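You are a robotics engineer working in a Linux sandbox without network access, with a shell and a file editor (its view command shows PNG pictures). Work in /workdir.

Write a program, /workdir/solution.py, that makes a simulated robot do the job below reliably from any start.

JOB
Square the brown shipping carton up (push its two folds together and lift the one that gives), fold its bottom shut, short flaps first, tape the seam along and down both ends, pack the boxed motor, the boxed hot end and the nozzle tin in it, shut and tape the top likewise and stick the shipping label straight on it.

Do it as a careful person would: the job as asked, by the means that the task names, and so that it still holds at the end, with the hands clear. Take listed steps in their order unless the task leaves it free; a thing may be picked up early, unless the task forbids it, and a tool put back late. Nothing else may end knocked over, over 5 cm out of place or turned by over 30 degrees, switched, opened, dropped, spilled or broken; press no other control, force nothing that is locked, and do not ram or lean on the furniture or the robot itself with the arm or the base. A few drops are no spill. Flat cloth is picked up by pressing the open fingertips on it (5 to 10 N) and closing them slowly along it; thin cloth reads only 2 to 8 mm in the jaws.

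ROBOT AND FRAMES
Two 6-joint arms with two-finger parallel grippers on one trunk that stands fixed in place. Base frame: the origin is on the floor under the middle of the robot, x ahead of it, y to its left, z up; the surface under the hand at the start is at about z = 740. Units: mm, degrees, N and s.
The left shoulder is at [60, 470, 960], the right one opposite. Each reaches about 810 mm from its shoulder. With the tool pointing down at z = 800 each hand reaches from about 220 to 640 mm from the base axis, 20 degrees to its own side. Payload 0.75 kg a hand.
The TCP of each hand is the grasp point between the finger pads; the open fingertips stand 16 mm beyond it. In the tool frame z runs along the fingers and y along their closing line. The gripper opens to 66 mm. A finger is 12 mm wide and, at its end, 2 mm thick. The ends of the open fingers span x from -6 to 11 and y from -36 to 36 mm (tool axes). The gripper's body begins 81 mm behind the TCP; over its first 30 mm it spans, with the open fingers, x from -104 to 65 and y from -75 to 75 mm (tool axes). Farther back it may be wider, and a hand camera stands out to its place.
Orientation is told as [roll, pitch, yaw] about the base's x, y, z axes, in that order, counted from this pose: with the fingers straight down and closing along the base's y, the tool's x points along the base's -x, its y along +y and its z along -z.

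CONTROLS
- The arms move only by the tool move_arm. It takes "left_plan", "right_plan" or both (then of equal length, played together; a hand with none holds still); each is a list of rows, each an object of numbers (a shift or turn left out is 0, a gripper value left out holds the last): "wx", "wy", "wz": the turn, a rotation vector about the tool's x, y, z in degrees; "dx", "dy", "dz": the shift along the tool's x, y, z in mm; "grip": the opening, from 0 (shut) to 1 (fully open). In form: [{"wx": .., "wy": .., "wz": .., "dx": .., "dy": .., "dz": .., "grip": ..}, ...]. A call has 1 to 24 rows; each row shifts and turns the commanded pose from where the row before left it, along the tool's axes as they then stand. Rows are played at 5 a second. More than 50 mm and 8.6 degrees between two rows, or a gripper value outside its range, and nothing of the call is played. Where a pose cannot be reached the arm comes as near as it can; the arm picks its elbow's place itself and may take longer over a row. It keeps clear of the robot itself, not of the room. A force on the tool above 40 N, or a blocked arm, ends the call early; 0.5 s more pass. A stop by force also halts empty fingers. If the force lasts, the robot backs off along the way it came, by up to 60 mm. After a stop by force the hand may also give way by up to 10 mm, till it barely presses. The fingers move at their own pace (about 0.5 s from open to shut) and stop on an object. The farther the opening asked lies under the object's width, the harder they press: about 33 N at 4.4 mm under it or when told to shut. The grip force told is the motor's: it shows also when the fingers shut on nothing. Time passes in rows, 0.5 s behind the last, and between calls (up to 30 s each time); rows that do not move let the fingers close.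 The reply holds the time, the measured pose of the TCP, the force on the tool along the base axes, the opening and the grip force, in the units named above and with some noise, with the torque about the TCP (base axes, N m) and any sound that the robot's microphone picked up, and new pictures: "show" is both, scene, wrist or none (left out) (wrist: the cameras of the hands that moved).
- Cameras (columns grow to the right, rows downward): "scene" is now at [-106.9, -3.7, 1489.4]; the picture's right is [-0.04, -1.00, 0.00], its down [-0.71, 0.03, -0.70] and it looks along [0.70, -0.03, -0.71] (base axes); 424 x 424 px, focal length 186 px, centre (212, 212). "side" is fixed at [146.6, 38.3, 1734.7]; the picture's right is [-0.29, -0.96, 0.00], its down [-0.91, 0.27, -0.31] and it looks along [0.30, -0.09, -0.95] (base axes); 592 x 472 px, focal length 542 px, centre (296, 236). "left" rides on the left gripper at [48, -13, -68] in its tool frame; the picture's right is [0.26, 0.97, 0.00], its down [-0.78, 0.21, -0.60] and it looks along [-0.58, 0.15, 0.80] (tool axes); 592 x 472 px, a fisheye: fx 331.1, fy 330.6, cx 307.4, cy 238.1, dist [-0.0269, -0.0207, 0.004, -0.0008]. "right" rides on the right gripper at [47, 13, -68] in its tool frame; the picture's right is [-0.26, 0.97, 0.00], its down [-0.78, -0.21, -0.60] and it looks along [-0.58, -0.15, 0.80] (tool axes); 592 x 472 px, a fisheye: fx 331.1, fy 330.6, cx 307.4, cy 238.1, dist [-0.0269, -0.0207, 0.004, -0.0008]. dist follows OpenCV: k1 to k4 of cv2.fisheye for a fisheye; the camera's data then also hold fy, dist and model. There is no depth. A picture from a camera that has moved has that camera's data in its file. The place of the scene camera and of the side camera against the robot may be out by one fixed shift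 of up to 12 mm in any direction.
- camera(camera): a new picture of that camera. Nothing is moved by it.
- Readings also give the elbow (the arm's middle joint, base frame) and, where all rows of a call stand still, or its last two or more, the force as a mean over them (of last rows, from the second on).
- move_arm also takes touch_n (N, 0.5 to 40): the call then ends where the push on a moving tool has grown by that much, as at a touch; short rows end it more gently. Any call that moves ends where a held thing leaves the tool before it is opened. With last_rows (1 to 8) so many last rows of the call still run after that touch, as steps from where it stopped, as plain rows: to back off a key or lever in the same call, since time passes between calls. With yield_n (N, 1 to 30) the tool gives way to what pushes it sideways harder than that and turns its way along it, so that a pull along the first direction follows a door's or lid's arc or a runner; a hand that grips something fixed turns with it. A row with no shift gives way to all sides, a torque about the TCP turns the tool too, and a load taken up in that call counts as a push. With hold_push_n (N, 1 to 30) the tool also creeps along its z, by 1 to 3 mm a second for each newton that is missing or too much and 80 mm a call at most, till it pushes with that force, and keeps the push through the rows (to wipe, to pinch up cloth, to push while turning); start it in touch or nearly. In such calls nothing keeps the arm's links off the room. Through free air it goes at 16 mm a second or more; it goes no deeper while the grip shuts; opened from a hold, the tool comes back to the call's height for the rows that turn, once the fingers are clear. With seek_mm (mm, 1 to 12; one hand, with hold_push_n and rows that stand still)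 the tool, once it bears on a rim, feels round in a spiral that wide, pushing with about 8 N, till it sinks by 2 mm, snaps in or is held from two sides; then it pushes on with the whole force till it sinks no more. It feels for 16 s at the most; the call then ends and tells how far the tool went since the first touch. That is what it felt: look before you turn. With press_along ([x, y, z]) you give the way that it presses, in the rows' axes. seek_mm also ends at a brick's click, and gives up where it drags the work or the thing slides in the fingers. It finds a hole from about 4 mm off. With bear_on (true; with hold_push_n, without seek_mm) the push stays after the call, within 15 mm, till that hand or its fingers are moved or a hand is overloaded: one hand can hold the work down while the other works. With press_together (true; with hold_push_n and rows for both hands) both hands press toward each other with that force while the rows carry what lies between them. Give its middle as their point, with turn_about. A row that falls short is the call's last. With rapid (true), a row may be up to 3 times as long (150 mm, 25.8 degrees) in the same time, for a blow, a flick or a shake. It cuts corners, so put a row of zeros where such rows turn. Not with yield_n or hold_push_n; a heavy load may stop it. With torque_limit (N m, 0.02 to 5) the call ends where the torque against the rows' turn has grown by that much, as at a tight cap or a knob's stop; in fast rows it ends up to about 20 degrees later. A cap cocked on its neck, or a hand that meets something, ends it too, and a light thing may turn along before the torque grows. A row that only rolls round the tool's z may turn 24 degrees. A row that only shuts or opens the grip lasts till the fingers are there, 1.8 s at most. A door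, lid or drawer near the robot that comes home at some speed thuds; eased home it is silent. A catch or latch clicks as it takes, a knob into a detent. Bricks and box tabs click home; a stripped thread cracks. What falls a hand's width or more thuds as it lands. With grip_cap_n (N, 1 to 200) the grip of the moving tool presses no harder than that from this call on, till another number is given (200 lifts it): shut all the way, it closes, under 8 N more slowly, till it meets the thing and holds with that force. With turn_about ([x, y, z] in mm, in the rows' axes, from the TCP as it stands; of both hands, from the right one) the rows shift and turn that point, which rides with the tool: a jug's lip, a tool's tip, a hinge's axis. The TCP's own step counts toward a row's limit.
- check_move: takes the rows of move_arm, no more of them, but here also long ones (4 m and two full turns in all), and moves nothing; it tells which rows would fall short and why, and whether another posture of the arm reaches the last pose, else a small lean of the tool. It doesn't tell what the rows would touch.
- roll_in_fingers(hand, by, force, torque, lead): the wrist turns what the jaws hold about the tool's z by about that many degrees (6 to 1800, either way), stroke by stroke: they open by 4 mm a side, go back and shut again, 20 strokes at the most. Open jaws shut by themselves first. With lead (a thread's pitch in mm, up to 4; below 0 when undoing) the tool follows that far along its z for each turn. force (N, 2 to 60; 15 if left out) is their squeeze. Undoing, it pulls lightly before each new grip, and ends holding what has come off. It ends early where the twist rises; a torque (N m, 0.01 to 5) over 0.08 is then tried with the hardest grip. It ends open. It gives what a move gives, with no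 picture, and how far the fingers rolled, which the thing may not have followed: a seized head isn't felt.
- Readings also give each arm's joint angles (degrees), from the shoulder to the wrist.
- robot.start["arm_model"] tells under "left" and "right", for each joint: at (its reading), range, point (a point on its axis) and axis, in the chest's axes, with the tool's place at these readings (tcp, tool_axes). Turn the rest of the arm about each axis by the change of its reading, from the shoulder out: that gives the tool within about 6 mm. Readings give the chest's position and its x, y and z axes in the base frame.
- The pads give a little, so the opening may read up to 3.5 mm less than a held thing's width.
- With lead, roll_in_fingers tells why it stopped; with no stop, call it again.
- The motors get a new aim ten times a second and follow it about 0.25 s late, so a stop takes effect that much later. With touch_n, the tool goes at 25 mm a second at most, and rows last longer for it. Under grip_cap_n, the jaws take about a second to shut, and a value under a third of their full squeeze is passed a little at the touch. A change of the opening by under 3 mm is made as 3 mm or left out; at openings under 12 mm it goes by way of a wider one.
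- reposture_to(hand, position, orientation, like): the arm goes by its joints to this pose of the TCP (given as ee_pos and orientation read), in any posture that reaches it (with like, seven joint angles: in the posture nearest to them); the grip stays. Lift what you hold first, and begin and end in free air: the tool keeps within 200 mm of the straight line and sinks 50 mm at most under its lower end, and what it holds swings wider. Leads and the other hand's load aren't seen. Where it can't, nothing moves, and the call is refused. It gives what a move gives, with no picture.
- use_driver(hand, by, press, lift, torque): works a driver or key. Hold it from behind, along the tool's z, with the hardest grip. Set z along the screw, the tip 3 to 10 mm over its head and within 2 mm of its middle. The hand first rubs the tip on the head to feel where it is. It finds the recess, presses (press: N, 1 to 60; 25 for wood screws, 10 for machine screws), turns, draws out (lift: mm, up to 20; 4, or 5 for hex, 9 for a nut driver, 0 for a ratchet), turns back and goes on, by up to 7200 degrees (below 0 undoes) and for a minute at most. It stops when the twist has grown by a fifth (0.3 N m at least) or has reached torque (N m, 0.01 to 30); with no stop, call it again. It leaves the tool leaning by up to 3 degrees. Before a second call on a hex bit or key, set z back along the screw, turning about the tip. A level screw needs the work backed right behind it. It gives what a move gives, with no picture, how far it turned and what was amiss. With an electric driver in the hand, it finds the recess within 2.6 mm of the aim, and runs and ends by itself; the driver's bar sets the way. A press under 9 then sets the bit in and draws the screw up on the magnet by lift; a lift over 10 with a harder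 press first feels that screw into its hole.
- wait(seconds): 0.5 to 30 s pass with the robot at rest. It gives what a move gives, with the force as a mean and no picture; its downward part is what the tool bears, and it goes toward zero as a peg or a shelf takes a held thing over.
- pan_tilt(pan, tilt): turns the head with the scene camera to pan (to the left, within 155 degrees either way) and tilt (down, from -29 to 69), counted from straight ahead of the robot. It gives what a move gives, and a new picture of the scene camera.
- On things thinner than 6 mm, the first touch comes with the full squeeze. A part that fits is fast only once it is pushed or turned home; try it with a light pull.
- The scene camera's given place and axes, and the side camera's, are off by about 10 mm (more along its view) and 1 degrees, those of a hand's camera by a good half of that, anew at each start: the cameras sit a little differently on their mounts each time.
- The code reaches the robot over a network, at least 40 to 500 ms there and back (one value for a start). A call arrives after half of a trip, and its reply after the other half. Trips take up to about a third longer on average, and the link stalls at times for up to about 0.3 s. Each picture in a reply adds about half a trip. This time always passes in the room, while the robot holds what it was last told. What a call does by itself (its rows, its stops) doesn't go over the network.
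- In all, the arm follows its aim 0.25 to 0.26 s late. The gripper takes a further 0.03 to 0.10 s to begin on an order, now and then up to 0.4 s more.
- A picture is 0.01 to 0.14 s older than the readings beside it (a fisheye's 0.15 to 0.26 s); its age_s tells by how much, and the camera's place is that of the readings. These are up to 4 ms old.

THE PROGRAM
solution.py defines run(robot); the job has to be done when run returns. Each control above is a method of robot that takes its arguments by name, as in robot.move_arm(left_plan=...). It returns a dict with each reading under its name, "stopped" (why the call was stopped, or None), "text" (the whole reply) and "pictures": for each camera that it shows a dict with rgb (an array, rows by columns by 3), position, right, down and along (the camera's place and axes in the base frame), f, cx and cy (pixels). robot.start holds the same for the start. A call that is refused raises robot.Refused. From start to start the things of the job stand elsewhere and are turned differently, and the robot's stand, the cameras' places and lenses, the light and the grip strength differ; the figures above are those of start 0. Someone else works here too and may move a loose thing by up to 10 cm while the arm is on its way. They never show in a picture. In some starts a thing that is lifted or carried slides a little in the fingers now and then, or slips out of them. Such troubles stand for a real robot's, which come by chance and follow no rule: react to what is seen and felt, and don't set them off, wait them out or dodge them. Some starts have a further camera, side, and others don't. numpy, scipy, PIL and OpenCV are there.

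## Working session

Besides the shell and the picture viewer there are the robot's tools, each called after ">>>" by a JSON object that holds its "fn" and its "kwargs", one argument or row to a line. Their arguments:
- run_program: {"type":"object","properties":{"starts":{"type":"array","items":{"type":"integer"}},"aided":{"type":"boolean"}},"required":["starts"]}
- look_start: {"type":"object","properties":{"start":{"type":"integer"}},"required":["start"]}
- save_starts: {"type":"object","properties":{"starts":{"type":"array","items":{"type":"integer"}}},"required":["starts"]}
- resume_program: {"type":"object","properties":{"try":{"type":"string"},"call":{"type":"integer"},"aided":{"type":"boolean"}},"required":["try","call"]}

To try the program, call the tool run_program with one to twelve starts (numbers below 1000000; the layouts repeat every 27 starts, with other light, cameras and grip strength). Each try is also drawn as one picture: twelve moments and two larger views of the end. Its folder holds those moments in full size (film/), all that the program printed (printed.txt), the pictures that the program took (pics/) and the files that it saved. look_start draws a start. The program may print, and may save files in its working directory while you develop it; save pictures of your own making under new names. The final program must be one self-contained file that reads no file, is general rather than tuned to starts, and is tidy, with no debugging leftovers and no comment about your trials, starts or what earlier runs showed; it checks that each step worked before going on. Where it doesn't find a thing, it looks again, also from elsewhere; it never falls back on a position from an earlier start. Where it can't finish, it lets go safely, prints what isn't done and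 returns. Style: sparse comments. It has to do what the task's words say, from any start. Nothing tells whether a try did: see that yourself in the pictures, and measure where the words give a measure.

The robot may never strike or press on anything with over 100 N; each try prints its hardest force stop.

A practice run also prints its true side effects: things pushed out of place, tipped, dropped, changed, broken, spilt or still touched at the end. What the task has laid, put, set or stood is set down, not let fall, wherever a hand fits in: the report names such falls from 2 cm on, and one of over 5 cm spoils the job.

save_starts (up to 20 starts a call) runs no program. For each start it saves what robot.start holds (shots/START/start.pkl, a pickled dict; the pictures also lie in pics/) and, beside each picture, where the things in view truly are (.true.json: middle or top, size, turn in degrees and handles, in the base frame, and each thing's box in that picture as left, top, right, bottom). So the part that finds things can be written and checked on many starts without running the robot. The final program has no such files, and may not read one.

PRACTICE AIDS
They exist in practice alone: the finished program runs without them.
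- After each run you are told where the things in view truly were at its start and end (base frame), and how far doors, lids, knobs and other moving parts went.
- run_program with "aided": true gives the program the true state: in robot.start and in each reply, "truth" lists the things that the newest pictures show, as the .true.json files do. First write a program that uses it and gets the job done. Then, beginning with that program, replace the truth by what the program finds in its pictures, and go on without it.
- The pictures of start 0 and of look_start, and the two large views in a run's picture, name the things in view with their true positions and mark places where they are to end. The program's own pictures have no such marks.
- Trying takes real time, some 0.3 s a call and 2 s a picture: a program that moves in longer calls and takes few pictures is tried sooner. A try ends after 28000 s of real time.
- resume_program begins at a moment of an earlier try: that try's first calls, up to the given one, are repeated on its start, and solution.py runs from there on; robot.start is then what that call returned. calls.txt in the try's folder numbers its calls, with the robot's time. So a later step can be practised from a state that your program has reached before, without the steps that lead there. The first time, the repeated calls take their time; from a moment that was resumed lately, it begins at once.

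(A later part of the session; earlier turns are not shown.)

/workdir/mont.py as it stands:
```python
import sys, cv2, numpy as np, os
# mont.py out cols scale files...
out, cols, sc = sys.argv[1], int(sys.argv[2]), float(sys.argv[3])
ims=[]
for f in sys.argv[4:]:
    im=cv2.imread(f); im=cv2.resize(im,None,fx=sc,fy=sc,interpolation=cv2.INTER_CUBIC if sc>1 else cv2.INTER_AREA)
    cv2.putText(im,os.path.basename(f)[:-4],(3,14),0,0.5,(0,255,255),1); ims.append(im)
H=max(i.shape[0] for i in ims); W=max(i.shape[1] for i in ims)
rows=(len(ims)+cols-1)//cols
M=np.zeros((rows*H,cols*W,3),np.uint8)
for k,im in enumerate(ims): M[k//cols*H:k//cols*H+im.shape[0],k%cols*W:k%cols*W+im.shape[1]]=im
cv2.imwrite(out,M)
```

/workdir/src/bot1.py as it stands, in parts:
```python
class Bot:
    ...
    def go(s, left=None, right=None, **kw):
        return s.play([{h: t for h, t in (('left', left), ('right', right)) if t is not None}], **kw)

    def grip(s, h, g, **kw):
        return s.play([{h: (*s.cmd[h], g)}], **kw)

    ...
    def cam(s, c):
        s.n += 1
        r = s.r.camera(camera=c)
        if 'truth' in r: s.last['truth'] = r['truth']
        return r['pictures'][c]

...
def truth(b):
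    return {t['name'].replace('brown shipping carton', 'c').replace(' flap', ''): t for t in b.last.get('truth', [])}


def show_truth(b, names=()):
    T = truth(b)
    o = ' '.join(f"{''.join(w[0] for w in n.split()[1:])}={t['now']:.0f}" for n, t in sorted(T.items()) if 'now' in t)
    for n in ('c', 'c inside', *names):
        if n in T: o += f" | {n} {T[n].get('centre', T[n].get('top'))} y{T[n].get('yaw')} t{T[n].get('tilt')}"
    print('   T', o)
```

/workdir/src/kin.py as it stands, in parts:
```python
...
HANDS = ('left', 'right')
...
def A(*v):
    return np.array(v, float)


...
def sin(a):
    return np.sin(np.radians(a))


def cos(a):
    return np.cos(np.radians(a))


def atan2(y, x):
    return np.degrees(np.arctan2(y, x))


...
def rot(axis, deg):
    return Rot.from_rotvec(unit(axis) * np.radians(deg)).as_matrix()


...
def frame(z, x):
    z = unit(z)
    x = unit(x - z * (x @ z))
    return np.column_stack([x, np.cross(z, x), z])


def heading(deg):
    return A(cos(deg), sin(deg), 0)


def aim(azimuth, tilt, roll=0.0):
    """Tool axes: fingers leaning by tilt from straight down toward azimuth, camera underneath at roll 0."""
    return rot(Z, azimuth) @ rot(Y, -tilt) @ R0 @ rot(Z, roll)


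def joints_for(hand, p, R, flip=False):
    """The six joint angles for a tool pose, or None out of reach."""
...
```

```bash
cd /workdir; D=$(ls -d runs/* | tail -1); echo $D; cut -c1-110 $D/printed.txt | head -60; python3 mont.py v/a.jpg 3 1 $(ls $D/pics/*.png | grep -v 000_)
```

```text
runs/006_start0
   T bb=0 bt=0 bw=178 fb=0 ft=0 lb=0 lt=0 lw=2 | c [445.0, 107.0, 742.0] y-85.0 t0 | c inside [400.0, 103.0, 8
#4 6.7 r at[476 -165 766] e[3 -8 -9][-0 0 -0] F[2 -3 -4] q[27 43 86 33 47 -92] w66.1
   T bb=0 bt=0 bw=178 fb=0 ft=0 lb=0 lt=0 lw=2 | c [445.0, 107.0, 743.0] y-85.0 t0 | c inside [401.0, 103.0, 8
#5 7.5 r at[473 -166 770] e[-1 -9 -15][-0 1 -0] F[-0 -2 -7] q[28 43 86 32 48 -90] w66.1
   T bb=0 bt=0 bw=178 fb=0 ft=0 lb=0 lt=0 lw=2 | c [445.0, 107.0, 744.0] y-85.0 t1 | c inside [401.0, 104.0, 8
#6 8.2 r at[474 -168 780] e[0 -12 -15][-1 1 -0] F[0 -5 -6] q[27 42 86 31 49 -89] w66.1
   T bb=0 bt=0 bw=178 fb=0 ft=0 lb=0 lt=0 lw=2 | c [445.0, 103.0, 747.0] y-86.0 t2 | c inside [401.0, 103.0, 8
#7 9.0 r at[478 -170 790] e[4 -15 -15][-1 1 -1] F[0 -5 -7] q[27 41 85 31 50 -88] w66.1
   T bb=0 bt=0 bw=178 fb=0 ft=0 lb=0 lt=0 lw=2 | c [442.0, 100.0, 749.0] y-86.0 t4 | c inside [398.0, 102.0, 8
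#8 9.8 r at[478 -173 798] e[5 -18 -15][-1 1 -1] F[1 -5 -6] q[27 40 85 30 51 -88] w66.1
   T bb=0 bt=0 bw=178 fb=0 ft=0 lb=0 lt=0 lw=2 | c [441.0, 97.0, 752.0] y-87.0 t5 | c inside [397.0, 101.0, 82
#9 10.5 r at[481 -173 818] e[8 -20 -15][-1 1 -1] F[-0 -8 -5] q[26 38 85 29 54 -86] w66.1
   T bb=0 bt=0 bw=178 fb=0 ft=0 lb=0 lt=0 lw=2 | c [444.0, 94.0, 758.0] y-87.0 t8 | c inside [399.0, 102.0, 83
#10 11.3 r at[483 -175 834] e[10 -25 -15][-1 1 -1] F[-1 -11 -5] q[26 36 84 28 56 -85] w66.1
   T bb=0 bt=0 bw=176 fb=0 ft=0 lb=0 lt=0 lw=4 | c [447.0, 90.0, 762.0] y-87.0 t10 | c inside [402.0, 100.0, 8
#11 12.0 r at[484 -168 849] e[11 -23 -13][-1 1 -1] F[2 -6 -5] q[27 35 82 27 57 -83] w66.1
   T bb=0 bt=0 bw=144 fb=0 ft=0 lb=0 lt=0 lw=36 | c [449.0, 75.0, 744.0] y-86.0 t1 | c inside [405.0, 72.0, 82
#12 12.8 r at[487 -163 868] e[16 -26 -6][-1 0 -2] F[-0 -10 -0] q[27 34 81 27 59 -81] w66.1
   T bb=0 bt=0 bw=133 fb=0 ft=0 lb=-0 lt=0 lw=47 | c [450.0, 63.0, 744.0] y-87.0 t1 | c inside [405.0, 59.0, 8
#13 13.6 r at[489 -155 886] e[19 -27 1][-0 -0 -2] F[-2 -10 6] q[28 33 79 26 60 -79] w66.1
   T bb=0 bt=0 bw=121 fb=0 ft=0 lb=-0 lt=0 lw=59 | c [454.0, 50.0, 746.0] y-88.0 t2 | c inside [410.0, 46.0, 8
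#14 14.6 r at[487 -139 902] e[19 -20 10][1 -1 -2] F[-2 -9 12] q[30 33 76 26 61 -76] w66.1
   T bb=0 bt=0 bw=107 fb=0 ft=0 lb=-0 lt=0 lw=73 | c [459.0, 38.0, 748.0] y-88.0 t3 | c inside [415.0, 32.0, 8
#15 15.3 r at[482 -120 911] e[15 -13 16][1 -1 -2] F[-5 -8 12] q[32 33 74 26 62 -74] w65.8
   T bb=0 bt=0 bw=95 fb=0 ft=0 lb=-0 lt=0 lw=85 | c [459.0, 26.0, 749.0] y-88.0 t4 | c inside [415.0, 19.0, 82
#19 16.4 r at[482 -123 911] e[13 -5 16][2 -1 -2] F[9 2 14] q[31 33 75 26 62 -74] w65.8
   T bb=0 bt=0 bw=95 fb=0 ft=0 lb=-0 lt=0 lw=85 rb=-0 rw=85 | c [460.0, 23.0, 749.0] y-89.0 t4 | c inside [416
#20 17.1 r at[482 -134 909] e[12 -6 14][1 -1 -2] F[8 0 14] q[30 32 76 27 62 -76] w65.8
   T bb=0 bt=0 bw=99 fb=0 ft=0 lb=-0 lt=0 lw=81 rb=-0 rw=81 | c [460.0, 23.0, 749.0] y-89.0 t4 | c inside [415
#21 17.9 r at[484 -156 901] e[12 -8 7][1 -1 -1] F[9 -0 10] q[28 31 79 27 62 -80] w65.8
   T bb=0 bt=0 bw=108 fb=0 ft=0 lb=-0 lt=0 lw=72 rb=-0 rw=72 | c [458.0, 22.0, 749.0] y-88.0 t4 | c inside [41
#22 18.6 r at[484 -184 890] e[8 -7 -4][0 0 -1] F[11 1 2] q[25 30 83 27 62 -84] w66.1
   T bt=0 bw=117 fb=0 ft=0 lb=0 lt=0 lw=63 rb=-0 rw=63 | c [456.0, 14.0, 749.0] y-87.0 t4 | c inside [411.0, 6
   T bb=0 bt=0 bw=117 ft=0 lb=0 lt=0 lw=63 rb=-0 rw=63 | c [456.0, 13.0, 749.0] y-87.0 t4 | c inside [411.0, 6
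   T bb=0 bt=0 bw=117 ft=0 lb=0 lt=0 lw=63 rb=-0 rw=63 | c [456.0, 13.0, 749.0] y-87.0 t4 | c inside [411.0, 5
   T bb=0 bt=0 bw=117 ft=0 lb=0 lt=0 lw=63 rb=-0 rw=63 | c [456.0, 12.0, 749.0] y-87.0 t4 | c inside [411.0, 5
                                                                                                              
```

View /workdir/v/a.jpg

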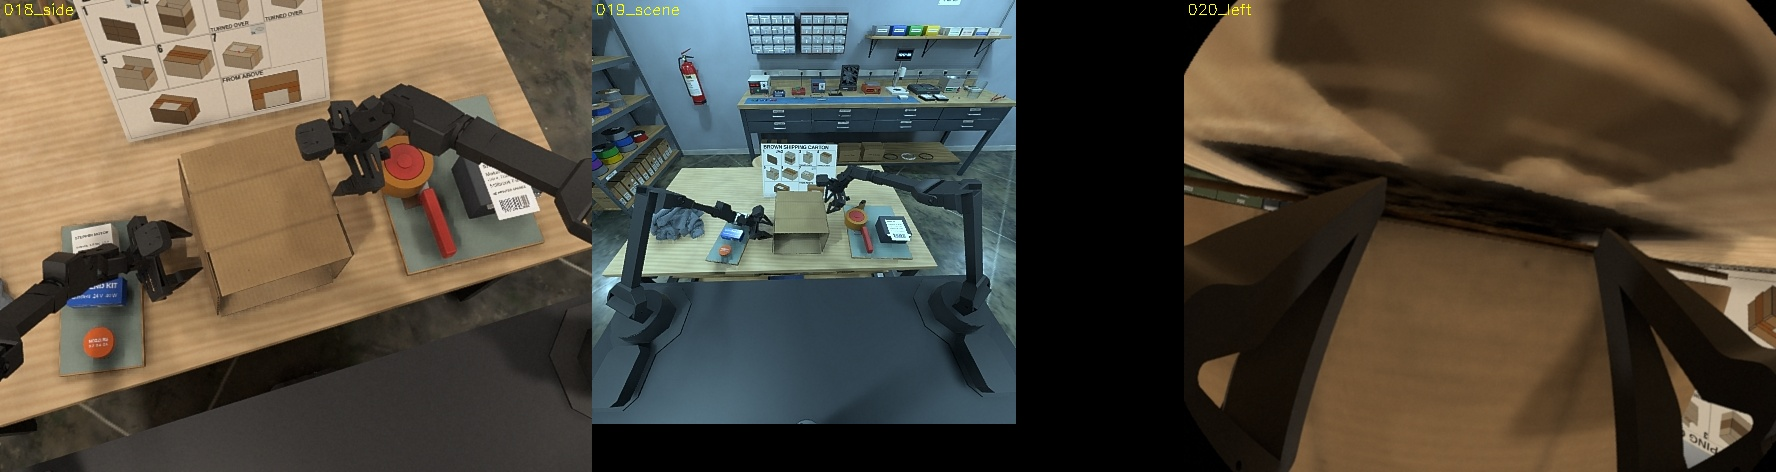

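```bash
cd /workdir
cat src/kin.py src/bot1.py - > solution.py <<'E'

def run(robot):
    t0=time.time()
    b = Bot(robot); rep=b.report; b.report=lambda h:None
    T = truth(b); yaw = T['c inside']['yaw']
    u = heading(yaw); v = heading(yaw+90)
    c = A(*T['c inside']['top']) + 44.5*v; c[2]=740
    Lf = c - 110*u; piv = c + 110*u; Rf = piv + 150*u
    RL = aim(yaw, 15); RR = aim(yaw+180, 25)
    tip = lambda p,R: (p-16*R[:,2], R)
    b.go(left=tip(Lf-22*u+90*Z,RL), right=tip(Rf+22*u+110*Z,RR), step=45)
    b.go(left=tip(Lf-22*u+0*Z,RL), right=tip(Rf+22*u+6*Z,RR))
    b.go(left=tip(Lf+8*u+0*Z,RL), right=tip(Rf-8*u+7*Z,RR),step=8); show_truth(b)
    b.report=rep
    b.go(left=tip(Lf+18*u+2*Z,RL), right=tip(Rf-18*u+14*Z,RR),step=8); show_truth(b)
    b.go(left=tip(Lf+18*u+2*Z,RL), right=tip(Rf-22*u+40*Z,RR),step=8); show_truth(b)
    b.go(left=tip(Lf+18*u+2*Z,RL), right=tip(Rf-30*u+60*Z,RR),step=8); show_truth(b)
    b.report=lambda h:None
    mid = Lf+190*u-20*v
    def st(a,sq=8):
        D=np.sqrt(220**2+150**2+2*220*150*cos(a)); ph=atan2(150*sin(a),220+150*cos(a))
        return D-2*sq, ph
    def hold(a,k,sq=8,z=0):
        D,ph=st(a,sq); ph*=1-k
        d=u*cos(ph)+Z*sin(ph)
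        RL=aim(yaw,35+45*k); RR=aim(yaw+180,25+55*k)
        m=mid+Z*(z+8+(1-k)*D/2*sin(ph)+k*150)
        b.go(left=tip(m-d*D/2,RL),right=tip(m+d*D/2,RR),step=12,turn=4); print(a,end=''); show_truth(b)
    hold(40,0); hold(60,0); hold(60,.5); hold(70,1)
    b.cam('scene'); b.cam('left')
    for a in (90,110,125): hold(a,1)
    b.cam('scene'); b.cam('side')
    rep(HANDS)
    for a in (110,100,90,80,70,60,50): hold(a,1,z=-25)
    b.cam('scene')
    for i in range(3):
        b.last=robot.wait(seconds=5); show_truth(b)
    print(' '*1500)
E
```

```text
(no output)
```

>>> {"fn": "run_program", "kwargs": {
  "starts": [0],
  "aided": true
}}

```text
start 0: the program ran to its end; ended at 42 s after 28 calls; force stops 0; side effects: none; picture: runs/007_start0/film.png
truly, at the start (base frame, mm): brown shipping carton middle [442.0, 99.0, 742.0], turned -83.0 degrees; boxed motor middle [524.0, 314.0, 775.0], turned -95.0 degrees; brown shipping carton inside top [398.0, 94.0, 818.0], turned -83.0 degrees; boxed hot end middle [433.0, 330.0, 769.0], turned -104.0 degrees; nozzle tin middle [344.0, 342.0, 766.0], turned -100.0 degrees; shipping label middle [396.0, -428.0, 829.0], turned -93.0 degrees; brown shipping carton back bottom flap middle [373.0, -61.0, 751.0], turned to 0.0 degrees (shut 90.0, open 0.0); brown shipping carton back wall middle [461.0, -50.0, 751.0], turned to 178.0 degrees (shut 90.0, open 0.0); brown shipping carton front bottom flap middle [354.0, 88.0, 742.0], turned to 0.0 degrees (shut 90.0, open 0.0); brown shipping carton left bottom flap middle [354.0, 123.0, 748.0], turned to 0.0 degrees (shut 90.0, open 0.0); brown shipping carton back top flap middle [550.0, -38.0, 751.0], turned to 0.0 degrees (shut 90.0, open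 0.0); red tape gun middle [466.0, -283.0, 783.0], turned -1.0 degrees; order board middle [435.0, 330.0, 747.0], turned -100.0 degrees; brown shipping carton left wall middle [438.0, 134.0, 748.0], turned to 2.0 degrees (shut 90.0, open 0.0); brown shipping carton front top flap middle [531.0, 110.0, 742.0], turned to 0.0 degrees (shut 90.0, open 0.0); brown shipping carton left top flap middle [522.0, 145.0, 748.0], turned to 0.0 degrees (shut 90.0, open 0.0)
truly, at the end (base frame, mm): brown shipping carton middle [403.0, 48.0, 742.0], turned -83.0 degrees; boxed motor middle [524.0, 314.0, 775.0], turned -95.0 degrees; brown shipping carton inside top [359.0, 43.0, 818.0], turned -83.0 degrees; boxed hot end middle [433.0, 330.0, 769.0], turned -104.0 degrees; nozzle tin middle [344.0, 342.0, 766.0], turned -100.0 degrees; shipping label middle [396.0, -428.0, 829.0], turned -93.0 degrees; brown shipping carton right wall middle [419.0, -85.0, 815.0], turned to 72.5 degrees (shut 90.0, open 0.0); brown shipping carton left wall middle [392.0, 137.0, 816.0], turned to 72.5 degrees (shut 90.0, open 0.0); brown shipping carton left top flap middle [477.0, 147.0, 816.0], turned to -0.3 degrees (shut 90.0, open 0.0); brown shipping carton right top flap middle [503.0, -75.0, 815.0], turned to 0.4 degrees (shut 90.0, open 0.0); brown shipping carton right bottom flap middle [334.0, -95.0, 814.0], turned to -0.0 degrees (shut 90.0, open 0.0); brown shipping carton left bottom flap middle [308.0, 127.0, 816.0], turned to 0.0 degrees (shut 90.0, open 0.0); brown shipping carton back wall middle [408.0, 3.0, 889.0], turned to 107.5 degrees (shut 90.0, open 0.0); red tape gun middle [466.0, -283.0, 783.0], turned -1.0 degrees; brown shipping carton back top flap middle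 [496.0, 14.0, 888.0], turned to 0.2 degrees (shut 90.0, open 0.0); brown shipping carton back bottom flap middle [320.0, -7.0, 888.0], turned to 0.2 degrees (shut 90.0, open 0.0)
truly, parts that move: brown shipping carton back bottom flap turns from 90 (shut) to 0 (open) degrees: 0 at the start, 0 to 0.2 on the way, 0.2 at the end; brown shipping carton back wall turns from 90 (shut) to 0 (open) degrees: 178 at the start, 47.2 to 178 on the way, 107.5 at the end; brown shipping carton front bottom flap turns from 90 (shut) to 0 (open) degrees: 0 at the start, 0 to 1.3 on the way, 1.3 at the end; brown shipping carton left bottom flap turns from 90 (shut) to 0 (open) degrees: 0 at the start, 0 to 0 on the way, 0 at the end; brown shipping carton back top flap turns from 90 (shut) to 0 (open) degrees: 0 at the start, 0 to 0.2 on the way, 0.2 at the end; brown shipping carton left wall turns from 90 (shut) to 0 (open) degrees: 2 at the start, 2 to 132.8 on the way, 72.5 at the end; brown shipping carton front top flap turns from 90 (shut) to 0 (open) degrees: 0 at the start, 0 to 0.9 on the way, 0.6 at the end; brown shipping carton left top flap turns from 90 (shut) to 0 (open) degrees: 0 at the start, -0.4 to 0 on the way, -0.3 at the end
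7.0] y-84.0 t40 | c inside [365.0, -1.0, 876.0] y-84.0 tNone
80   T bb=0 bt=-0 bw=93 ft=1 lb=0 lt=-0 lw=87 rb=-0 rw=87 | c [404.0, 50.0, 779.0] y-84.0 t20 | c inside [362.0, 19.0, 851.0] y-84.0 tNone
70   T bb=0 bt=0 bw=107 ft=1 lb=0 lt=-0 lw=73 rb=-0 rw=73 | c [403.0, 48.0, 742.0] y-83.0 t0 | c inside [359.0, 43.0, 818.0] y-83.0 tNone
60   T bb=0 bt=0 bw=108 ft=1 lb=0 lt=-0 lw=72 rb=-0 rw=72 | c [403.0, 48.0, 742.0] y-83.0 t0 | c inside [359.0, 43.0, 818.0] y-83.0 tNone
50   T bb=0 bt=0 bw=108 lb=0 lt=-0 lw=72 rb=-0 rw=72 | c [403.0, 48.0, 742.0] y-83.0 t0 | c inside [359.0, 43.0, 818.0] y-83.0 tNone
   T bb=0 bt=0 bw=108 ft=1 lb=0 lt=-0 lw=72 rb=-0 | c [403.0, 48.0, 742.0] y-83.0 t0 | c inside [359.0, 43.0, 818.0] y-83.0 tNone
   T bb=0 bt=0 bw=108 ft=1 lb=0 lt=-0 lw=72 rb=-0 | c [403.0, 48.0, 742.0] y-83.0 t0 | c inside [359.0, 43.0, 818.0] y-83.0 tNone
   T bb=0 bt=0 bw=108 ft=1 lb=0 lt=-0 lw=72 rb=-0 | c [403.0, 48.0, 742.0] y-83.0 t0 | c inside [359.0, 43.0, 818.0] y-83.0 tNone
```

```bash
cd /workdir; D=$(ls -d runs/* | tail -1); echo $D; cut -c1-100 $D/printed.txt | head -60; python3 mont.py v/a.jpg 3 1 $(ls $D/pics/*.png | grep -v 000_)
```

```text
runs/007_start0
   T bb=0 bt=0 bw=178 fb=0 ft=0 lb=0 lt=0 lw=2 | c [445.0, 107.0, 742.0] y-85.0 t0 | c inside [401.0
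#4 7.1 l at[444 219 760] e[14 24 3][1 -0 1] F[-7 14 8] q[28 35 102 19 36 -68] w66.1
#4 7.1 r at[482 -167 767] e[10 -20 -2][-0 -0 -1] F[-10 -13 5] q[27 44 85 32 47 -91] w66.1
   T bb=0 bt=0 bw=178 fb=0 ft=0 lb=0 lt=0 lw=2 | c [448.0, 105.0, 742.0] y-86.0 t0 | c inside [404.0
#5 8.5 l at[443 216 760] e[13 21 3][1 -0 1] F[-7 12 7] q[29 35 102 19 36 -68] w66.1
#5 8.5 r at[481 -169 778] e[9 -26 -17][-1 1 -0] F[1 -9 -7] q[27 42 84 30 49 -89] w66.1
   T bb=0 bt=-0 bw=178 fb=0 ft=1 lb=0 lt=-0 lw=2 | c [447.0, 102.0, 746.0] y-86.0 t2 | c inside [403
#6 9.6 l at[443 216 760] e[13 21 3][1 -1 1] F[-6 12 8] q[29 35 102 19 36 -68] w66.1
#6 9.6 r at[483 -168 798] e[12 -32 -17][-1 1 -1] F[1 -10 -6] q[27 40 84 29 52 -86] w66.1
   T bb=0 bt=-0 bw=178 fb=0 ft=1 lb=0 lt=-0 lw=2 | c [447.0, 102.0, 752.0] y-86.0 t5 | c inside [403
40   T bb=0 bt=-0 bw=142 fb=-0 ft=1 lb=0 lt=-0 lw=38 | c [429.0, 74.0, 745.0] y-87.0 t2 | c inside [
60   T bb=0 bt=-0 bw=123 fb=-0 ft=1 lb=0 lt=-0 lw=57 | c [430.0, 60.0, 746.0] y-86.0 t2 | c inside [
60   T bb=0 bt=-0 bw=106 fb=-0 ft=1 lb=0 lt=-0 lw=74 | c [424.0, 57.0, 775.0] y-86.0 t18 | c inside 
70   T bb=0 bt=-0 bw=94 fb=1 ft=1 lb=0 lt=-0 lw=86 | c [416.0, 68.0, 827.0] y-75.0 t37 | c inside [3
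90   T bb=0 bt=-0 bw=81 fb=1 ft=1 lb=0 lt=-0 lw=99 rb=-0 | c [412.0, 59.0, 825.0] y-77.0 t42 | c ins
110   T bb=0 bt=-0 bw=60 fb=1 ft=1 lb=0 lt=-0 lw=120 rb=-0 | c [407.0, 44.0, 826.0] y-79.0 t49 | c i
125   T bb=0 bt=-0 bw=47 fb=1 ft=1 lb=0 lt=-0 lw=133 rb=-0 | c [409.0, 35.0, 830.0] y-83.0 t54 | c i
#17 19.7 l at[426 122 906] e[6 7 6][-0 -1 1] F[-6 7 6] q[24 30 116 113 64 -149] w66.1
#17 19.7 r at[448 -86 906] e[4 -6 5][0 -0 -0] F[-7 -8 5] q[25 40 95 96 70 -135] w65.8
110   T bb=0 bt=-0 bw=58 fb=1 ft=1 lb=0 lt=-0 lw=122 rb=-0 rw=122 | c [408.0, 38.0, 819.0] y-85.0 t4
100   T bb=0 bt=-0 bw=68 fb=1 ft=1 lb=0 lt=-0 lw=112 rb=-0 rw=112 | c [406.0, 43.0, 816.0] y-83.0 t4
90   T bb=0 bt=-0 bw=78 fb=1 ft=1 lb=0 lt=-0 lw=102 rb=-0 rw=102 | c [405.0, 52.0, 817.0] y-84.0 t40
80   T bb=0 bt=-0 bw=93 ft=1 lb=0 lt=-0 lw=87 rb=-0 rw=87 | c [404.0, 50.0, 779.0] y-84.0 t20 | c in
70   T bb=0 bt=0 bw=107 ft=1 lb=0 lt=-0 lw=73 rb=-0 rw=73 | c [403.0, 48.0, 742.0] y-83.0 t0 | c ins
60   T bb=0 bt=0 bw=108 ft=1 lb=0 lt=-0 lw=72 rb=-0 rw=72 | c [403.0, 48.0, 742.0] y-83.0 t0 | c ins
50   T bb=0 bt=0 bw=108 lb=0 lt=-0 lw=72 rb=-0 rw=72 | c [403.0, 48.0, 742.0] y-83.0 t0 | c inside [
   T bb=0 bt=0 bw=108 ft=1 lb=0 lt=-0 lw=72 rb=-0 | c [403.0, 48.0, 742.0] y-83.0 t0 | c inside [359
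   T bb=0 bt=0 bw=108 ft=1 lb=0 lt=-0 lw=72 rb=-0 | c [403.0, 48.0, 742.0] y-83.0 t0 | c inside [359
   T bb=0 bt=0 bw=108 ft=1 lb=0 lt=-0 lw=72 rb=-0 | c [403.0, 48.0, 742.0] y-83.0 t0 | c inside [359
                                                                                                    
```

View /workdir/v/a.jpg

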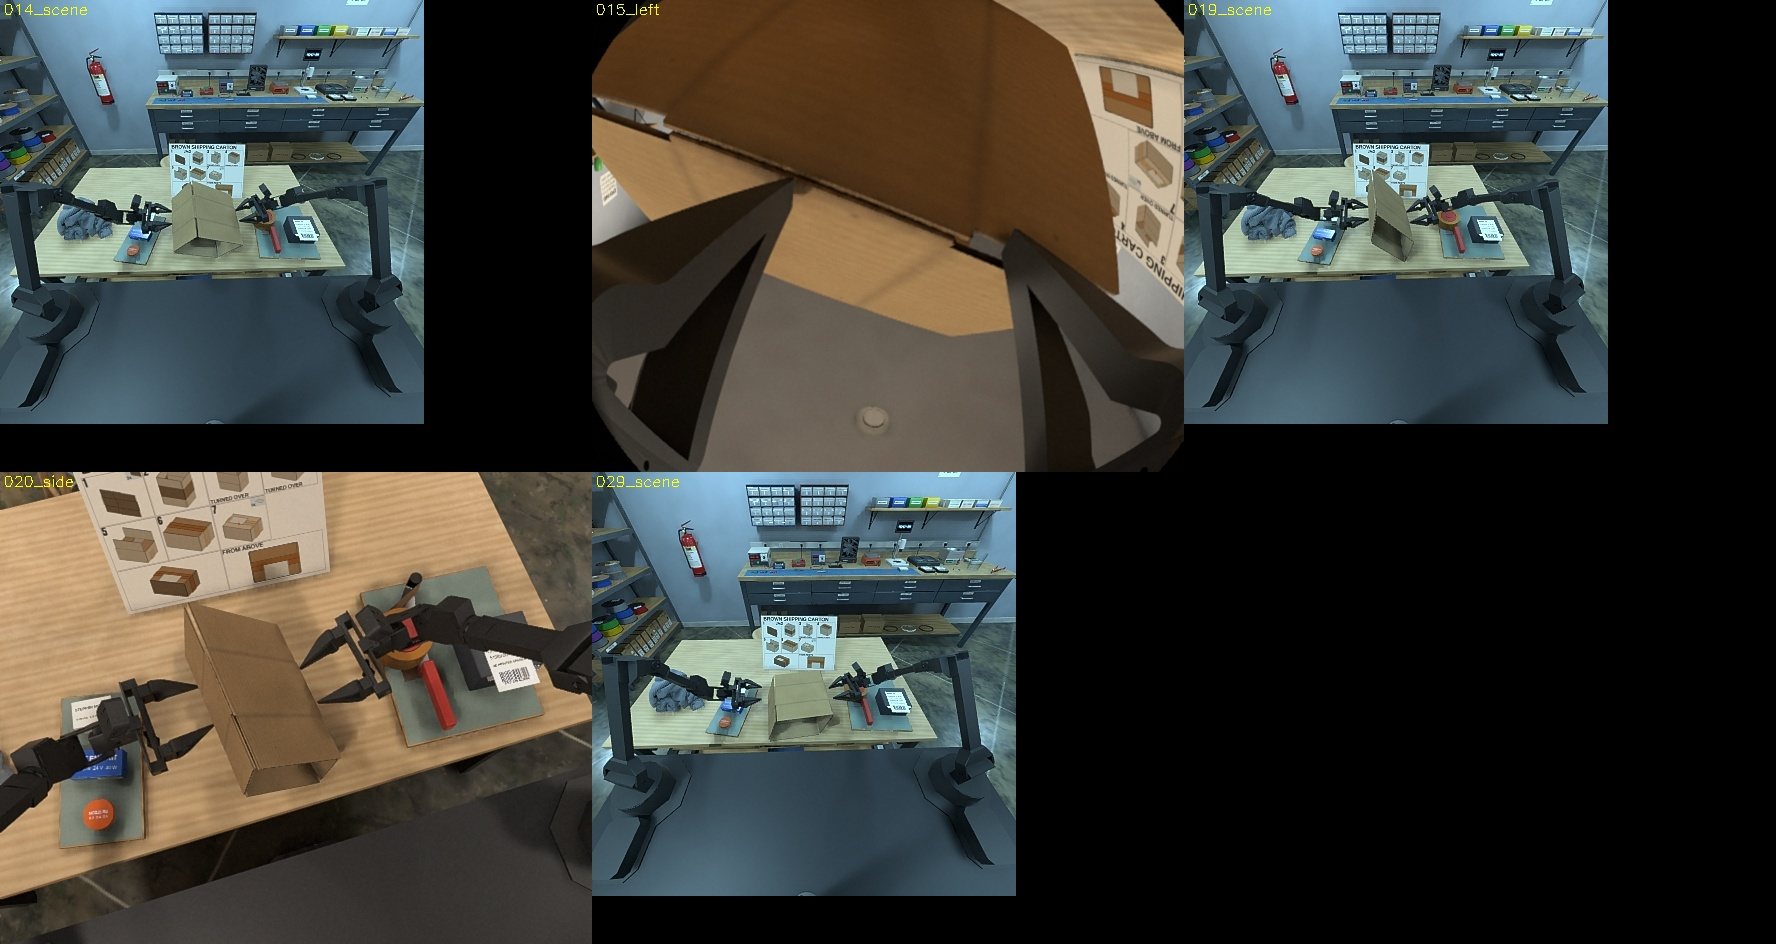

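```bash
cd /workdir; python3 - <<'E'
s=open('src/bot1.py').read()
s=s.replace("""def show_truth(b, names=()):
    T = truth(b)
    o = ' '.join(f"{''.join(w[0] for w in n.split()[1:])}={t['now']:.0f}" for n, t in sorted(T.items()) if 'now' in t)
    for n in ('c', 'c inside', *names):""","""tip = lambda p,R,*g: (p-16*R[:,2], R, *g)
def show_truth(b, names=()):
    T = truth(b)
    o = ' '.join(f"{''.join(w[0] for w in n.split()[1:])}={t['now']:.0f}" for n, t in sorted(T.items()) if 'now' in t and abs(t['now'])>1.5 and n not in ('c back wall',))
    for n in ('c', *names):""")
open('src/bot1.py','w').write(s)
E
cat src/kin.py src/bot1.py - > solution.py <<'E'

def run(robot):
    import os
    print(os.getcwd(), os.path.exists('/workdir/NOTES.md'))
    b = Bot(robot); rep=b.report; b.report=lambda h:None
    yaw=-83
    u = heading(yaw); v = heading(yaw+90)
    c = A(398,94,740) + 44.5*v
    Lf = c - 110*u
    mid = Lf+190*u-20*v
    def st(a,sq=8):
        D=np.sqrt(220**2+150**2+2*220*150*cos(a)); ph=atan2(150*sin(a),220+150*cos(a))
        return D-2*sq, ph
    def pose(a,k,sq=8,z=0):
        D,ph=st(a,sq); ph*=1-k
        ph=-max(0,a-125)*1.0
        d=u*cos(ph)+Z*sin(ph)
        RL=aim(yaw,35+45*k); RR=aim(yaw+180,25+55*k)
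        m=mid+Z*(z+8+(1-k)*D/2*sin(ph)+k*150)
        return dict(left=tip(m-d*D/2,RL),right=tip(m+d*D/2,RR))
    def hold(a,k,**kw):
        b.go(**pose(a,k,**kw),step=8,turn=4); print(a,end=''); show_truth(b)
    b.cmd=pose(125,1)
    for a in (135,145,150): hold(a,1)
    b.cam('scene')
    rep(HANDS)
    for a in (125,100,90,80,70,60,50): hold(a,1,z=-25)
    b.cam('scene')
    for i in range(2):
        b.last=robot.wait(seconds=5); show_truth(b)
    print(b.cmd)
    print(' '*1500)
E
```

```text
(no output)
```

>>> {"fn": "resume_program", "kwargs": {
  "try": "007_start0",
  "call": 17,
  "aided": true
}}

```text
start 0: the program ran to its end; ended at 42 s after 14 calls; force stops 0; side effects: none; picture: runs/008_start0/film.png
truly, at the start (base frame, mm): brown shipping carton middle [442.0, 99.0, 742.0], turned -83.0 degrees; boxed motor middle [524.0, 314.0, 775.0], turned -95.0 degrees; brown shipping carton inside top [398.0, 94.0, 818.0], turned -83.0 degrees; boxed hot end middle [433.0, 330.0, 769.0], turned -104.0 degrees; nozzle tin middle [344.0, 342.0, 766.0], turned -100.0 degrees; shipping label middle [396.0, -428.0, 829.0], turned -93.0 degrees; brown shipping carton back bottom flap middle [373.0, -61.0, 751.0], turned to 0.0 degrees (shut 90.0, open 0.0); brown shipping carton back wall middle [461.0, -50.0, 751.0], turned to 178.0 degrees (shut 90.0, open 0.0); brown shipping carton front bottom flap middle [354.0, 88.0, 742.0], turned to 0.0 degrees (shut 90.0, open 0.0); brown shipping carton left bottom flap middle [354.0, 123.0, 748.0], turned to 0.0 degrees (shut 90.0, open 0.0); brown shipping carton back top flap middle [550.0, -38.0, 751.0], turned to 0.0 degrees (shut 90.0, open 0.0); red tape gun middle [466.0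, -283.0, 783.0], turned -1.0 degrees; order board middle [435.0, 330.0, 747.0], turned -100.0 degrees; brown shipping carton left wall middle [438.0, 134.0, 748.0], turned to 2.0 degrees (shut 90.0, open 0.0); brown shipping carton front top flap middle [531.0, 110.0, 742.0], turned to 0.0 degrees (shut 90.0, open 0.0); brown shipping carton left top flap middle [522.0, 145.0, 748.0], turned to 0.0 degrees (shut 90.0, open 0.0)
truly, at the end (base frame, mm): brown shipping carton middle [403.0, 70.0, 850.0], turned -80.0 degrees; boxed motor middle [524.0, 314.0, 775.0], turned -95.0 degrees; brown shipping carton inside top [372.0, -12.0, 867.0], turned -80.0 degrees; boxed hot end middle [433.0, 330.0, 769.0], turned -104.0 degrees; nozzle tin middle [344.0, 342.0, 766.0], turned -100.0 degrees; shipping label middle [396.0, -428.0, 829.0], turned -93.0 degrees; brown shipping carton back wall middle [429.0, -81.0, 851.0], turned to 102.7 degrees (shut 90.0, open 0.0); brown shipping carton back bottom flap middle [342.0, -97.0, 851.0], turned to 0.0 degrees (shut 90.0, open 0.0); brown shipping carton back top flap middle [517.0, -66.0, 851.0], turned to -0.0 degrees (shut 90.0, open 0.0); brown shipping carton front top flap middle [490.0, 85.0, 851.0], turned to 1.3 degrees (shut 90.0, open 0.0); red tape gun middle [466.0, -283.0, 783.0], turned -1.0 degrees; brown shipping carton right wall middle [420.0, -30.0, 742.0], turned to 77.3 degrees (shut 90.0, open 0.0); brown shipping carton front bottom flap middle [315.0, 54.0, 851.0], turned to 1.1 degrees (shut 90.0, open 0.0); brown shipping carton right bottom flap middle [337.0, -44.0, 742.0], turned to 1.1 degrees (shut 90.0, open 0.0); brown shipping carton left wall middle [412.0, 18.0, 960.0], turned to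 77.3 degrees (shut 90.0, open 0.0); brown shipping carton right top flap middle [504.0, -14.0, 742.0], turned to 0.9 degrees (shut 90.0, open 0.0)
truly, parts that move: brown shipping carton back bottom flap turns from 90 (shut) to 0 (open) degrees: 0 at the start, 0 to 0 on the way, 0 at the end; brown shipping carton back wall turns from 90 (shut) to 0 (open) degrees: 178 at the start, 45 to 178 on the way, 102.7 at the end; brown shipping carton front bottom flap turns from 90 (shut) to 0 (open) degrees: 0 at the start, 0 to 1.3 on the way, 1.1 at the end; brown shipping carton left bottom flap turns from 90 (shut) to 0 (open) degrees: 0 at the start, 0 to 0 on the way, 0 at the end; brown shipping carton back top flap turns from 90 (shut) to 0 (open) degrees: 0 at the start, 0 to 0 on the way, -0 at the end; brown shipping carton left wall turns from 90 (shut) to 0 (open) degrees: 2 at the start, 2 to 135 on the way, 77.3 at the end; brown shipping carton front top flap turns from 90 (shut) to 0 (open) degrees: 0 at the start, 0 to 1.5 on the way, 1.3 at the end; brown shipping carton left top flap turns from 90 (shut) to 0 (open) degrees: 0 at the start, -0.4 to 0 on the way, -0.3 at the end
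4 23.0 r at[445 -52 878] e[6 -9 -1][-1 0 -1] F[-8 -8 1] q[29 45 91 99 67 -135] w66.1
125   T lw=118 rw=118 | c [404.0, 82.0, 858.0] y-77.0 t72
100   T lw=76 rw=76 | c [401.0, 91.0, 846.0] y-84.0 t70
90   T lw=77 rw=77 | c [403.0, 70.0, 850.0] y-80.0 t77
80   T lw=77 rw=77 | c [403.0, 70.0, 850.0] y-80.0 t77
70   T lw=77 rw=77 | c [403.0, 70.0, 850.0] y-80.0 t77
60   T lw=77 rw=77 | c [403.0, 70.0, 850.0] y-80.0 t77
50   T lw=77 rw=77 | c [403.0, 70.0, 850.0] y-80.0 t77
   T lw=77 rw=77 | c [403.0, 70.0, 850.0] y-80.0 t77
   T lw=77 rw=77 | c [403.0, 70.0, 850.0] y-80.0 t77
{'left': (array([410.60877599, 192.34473196, 875.77837084]), array([[-0.02116239,  0.99254615,  0.12001787],
       [ 0.17235383,  0.12186934, -0.97746715],
       [-0.98480775,  0.        , -0.17364818]])), 'right': (array([ 453.52508038, -157.18051839,  875.77837084]), array([[ 0.02116239, -0.99254615, -0.12001787],
       [-0.17235383, -0.12186934,  0.97746715],
       [-0.98480775,  0.        , -0.17364818]]))}
```

```bash
cd /workdir; D=$(ls -d runs/* | tail -1); echo $D; cut -c1-100 $D/printed.txt | head -60; tail -3 $D/calls.txt; ls $D/pics
```

```text
runs/008_start0
/workdir/runs/008_start0 True
135   T lw=135 | c [413.0, 34.0, 833.0] y-86.0 t56
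145   T lw=135 | c [407.0, 61.0, 866.0] y-98.0 t79
150   T lw=135 | c [404.0, 60.0, 892.0] y-128.0 t88
#4 23.0 l at[428 86 920] e[4 7 -2][0 0 1] F[-4 6 1] q[29 30 111 113 59 -144] w66.1
#4 23.0 r at[445 -52 878] e[6 -9 -1][-1 0 -1] F[-8 -8 1] q[29 45 91 99 67 -135] w66.1
125   T lw=118 rw=118 | c [404.0, 82.0, 858.0] y-77.0 t72
100   T lw=76 rw=76 | c [401.0, 91.0, 846.0] y-84.0 t70
90   T lw=77 rw=77 | c [403.0, 70.0, 850.0] y-80.0 t77
80   T lw=77 rw=77 | c [403.0, 70.0, 850.0] y-80.0 t77
70   T lw=77 rw=77 | c [403.0, 70.0, 850.0] y-80.0 t77
60   T lw=77 rw=77 | c [403.0, 70.0, 850.0] y-80.0 t77
50   T lw=77 rw=77 | c [403.0, 70.0, 850.0] y-80.0 t77
   T lw=77 rw=77 | c [403.0, 70.0, 850.0] y-80.0 t77
   T lw=77 rw=77 | c [403.0, 70.0, 850.0] y-80.0 t77
{'left': (array([410.60877599, 192.34473196, 875.77837084]), array([[-0.02116239,  0.99254615,  0.12
       [ 0.17235383,  0.12186934, -0.97746715],
       [-0.98480775,  0.        , -0.17364818]])), 'right': (array([ 453.52508038, -157.18051839,  8
       [-0.17235383, -0.12186934,  0.97746715],
       [-0.98480775,  0.        , -0.17364818]]))}
                                                                                                    
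29 31.2 s camera
30 36.9 s wait
31 42.4 s wait
021_side.json
021_side.png
026_scene.json
026_scene.png
035_scene.json
035_scene.png
```

```bash
cd /workdir
cat > src/cam.py <<'E'


class View:
    """A picture with its lens and its place."""

    def __init__(self, pic, position=None, axes=None):
        self.pic = pic
        self.rgb = np.asarray(pic['rgb'])
        self.p = np.array(pic['position'], float) if position is None else position
        self.R = frame(pic['along'], np.array(pic['right'], float)) if axes is None else axes
        self.f = A(pic['f'], pic.get('fy', pic['f']))
        self.c = A(pic['cx'], pic['cy']) - 0.5
        self.dist = pic.get('dist')

    def bend(self, t):
        k, s = self.dist, t * t
        return t * (1 + s * (k[0] + s * (k[1] + s * (k[2] + s * k[3]))))

    def lens(self, q):
        if self.dist is None:
            return q[..., :2] / np.maximum(q[..., 2:], 1e-3) * self.f + self.c
        r = np.hypot(q[..., 0], q[..., 1]) + 1e-9
        return q[..., :2] * (self.bend(np.minimum(np.arctan2(r, q[..., 2]), 1.5)) / r)[..., None] * self.f + self.c

    def unlens(self, px):
        n = (np.asarray(px, float) - self.c) / self.f
        r = np.hypot(n[..., 0], n[..., 1]) + 1e-9
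        t = np.arctan(r)
        if self.dist is not None:
            for _ in range(15):
                t = t + r - self.bend(t)
        return np.concatenate([n * (np.sin(t) / r)[..., None], np.cos(t)[..., None]], -1)

    def project(self, P):
        return self.lens((np.asarray(P, float) - self.p) @ self.R)

    def on_level(self, px, z):
        d = self.unlens(px) @ self.R.T
        return self.p + d * (z - self.p[2]) / d[..., 2:]

    def sample(self, P, image=None):
        px = self.project(P).astype(np.float32)
        return cv2.remap(self.rgb if image is None else image, px[..., 0], px[..., 1], cv2.INTER_LINEAR)
E
cat > dev.py <<'E'
import json, glob, pickle, os, sys
exec(open('/workdir/src/kin.py').read()); exec(open('/workdir/src/cam.py').read())
np.set_printoptions(precision=1,suppress=True,linewidth=160)
def loadpic(f):
    d=json.load(open(f[:-4]+'.json')); d['rgb']=cv2.imread(f)[...,::-1].copy(); return d
def top(v,x0,x1,y0,y1,z,s=1.0,grid=50):
    xs=np.arange(x1,x0,-1/s); ys=np.arange(y1,y0,-1/s)
    P=np.stack([*np.meshgrid(xs,ys,indexing='ij'),np.full((len(xs),len(ys)),z)],-1)
    im=v.sample(P)[...,::-1].copy()
    if grid:
        for x in range(int(np.ceil(x0/grid))*grid,int(x1),grid):
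            cv2.putText(im,str(x),(0,int((x1-x)*s)),0,.4,(255,255,0),1)
            for y in range(int(np.ceil(y0/grid))*grid,int(y1),grid):
                cv2.drawMarker(im,(int((y1-y)*s),int((x1-x)*s)),(255,255,0),0,5,1)
                cv2.putText(im,str(y),(int((y1-y)*s),10),0,.4,(255,255,0),1)
    return im
def true_of(i):
    T={}
    for f in glob.glob(f'/workdir/shots/{i}/pics/*.true.json'):
        for t in json.load(open(f))['things']: T[t['name'].replace('brown shipping carton', 'c').replace(' flap', '')]=t
    return T
E
cat > t5.py <<'E'
from dev import *
P='runs/004_start0/pics/'
v=View(loadpic(P+'006_side.png'))
a=top(v,280,660,-380,-190,800,2.5)
b=top(View(loadpic(P+'009_right.png')),280,660,-380,-190,812,2.5)
c=top(View(loadpic('shots/3/pics/000_side.png')),300,680,-380,-190,800,2.5)
d=top(v,150,1000,-560,400,740,0.5,100)
d=np.vstack([d,top(v,100,950,-560,400,833,0.5,100)]); d=np.vstack([d,np.zeros((a.shape[0]-d.shape[0],d.shape[1],3),np.uint8)])
cv2.imwrite('v/a.jpg',np.hstack([a,b,c,d]))
E
python3 t5.py
```

```text
(no output)
```

View /workdir/v/a.jpg

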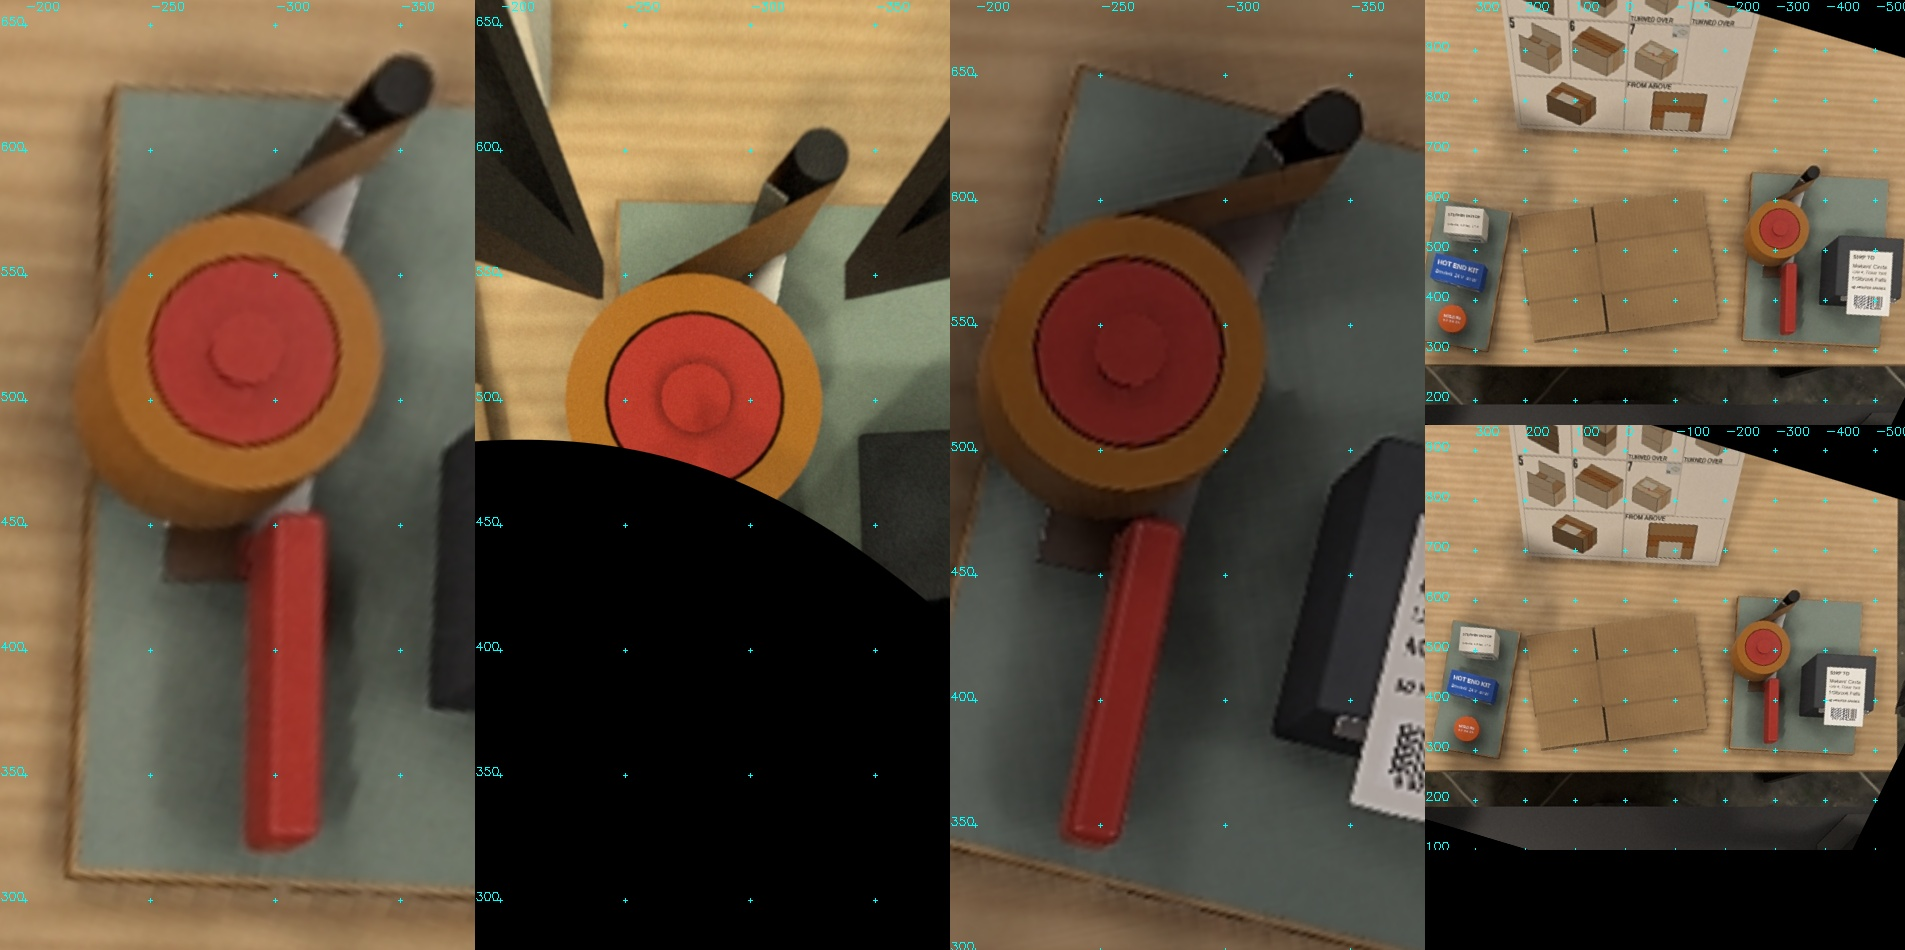

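```bash
cd /workdir
cat > src/exp.py <<'E'

def gunR(d, down, n):
    gx = cos(n)*down + sin(n)*d; gy = sin(n)*down - cos(n)*d
    return np.column_stack([gx,gy,np.cross(gx,gy)])
ROLLER=A(236,-31,0)
G_R=aim(0,35); G_P=A(35,0,0)
def gun_pose(c,d,down,n):
    G=gunR(d,down,n)
    return c+G@(G_P-ROLLER), G@G_R
def run(robot):
    b = Bot(robot); rep=b.report
    T = truth(b); g=T['red tape gun']; G=rot(Z,g['yaw']); h=A(*g['handles'][0])
    st=lambda: show_truth(b,['red tape gun'])
    R=G@G_R; p=h+G@G_P
    b.go(right=(p+120*Z,R),left=tip(A(400,170,800),aim(-45,15),0.5),step=45)
    b.go(right=(p,R)); b.cam('right')
    b.grip('right',0); st(); print(b.last['right_grip_force']); b.cam('right')
    b.go(right=(p+40*Z,R),step=10); st()
    b.go(right=(p+180*Z,R),step=20); st(); b.cam('right')
    b.last=robot.wait(seconds=5); b.n+=1; st(); print(b.last['right_mean force'],b.last['right_ft_torque'])
    d=heading(125)
    c=A(490,-110,764)
    b.go(right=gun_pose(c+70*Z,d,-Z,-25),left=tip(A(400,170,735),aim(-45,15)),step=20,turn=5); st()
    b.cam('left'); b.cam('right'); b.cam('scene')
    for z in (30,20,10,0,-10):
        b.go(right=gun_pose(c+z*Z,d,-Z,-25),step=10); st()
    for s in (20,50,80,110):
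        b.go(right=gun_pose(c-5*Z+s*d,d,-Z,-25),step=8); st()
    b.cam('side'); b.cam('right'); b.cam('scene')
    print(truth(b).keys())
    print(' '*1500)
E
cat src/kin.py src/bot1.py src/exp.py > solution.py; python3 -c "
from solution import *
for s in (0,110): print(joints_for('right',*gun_pose(A(490,-110,764)+s*heading(125),heading(125),-Z,-25)).round())"
```

```text
[  56.   22.   99.  -79.   32. -111.]
[  69.   30.   85.  -70.   44. -115.]
```

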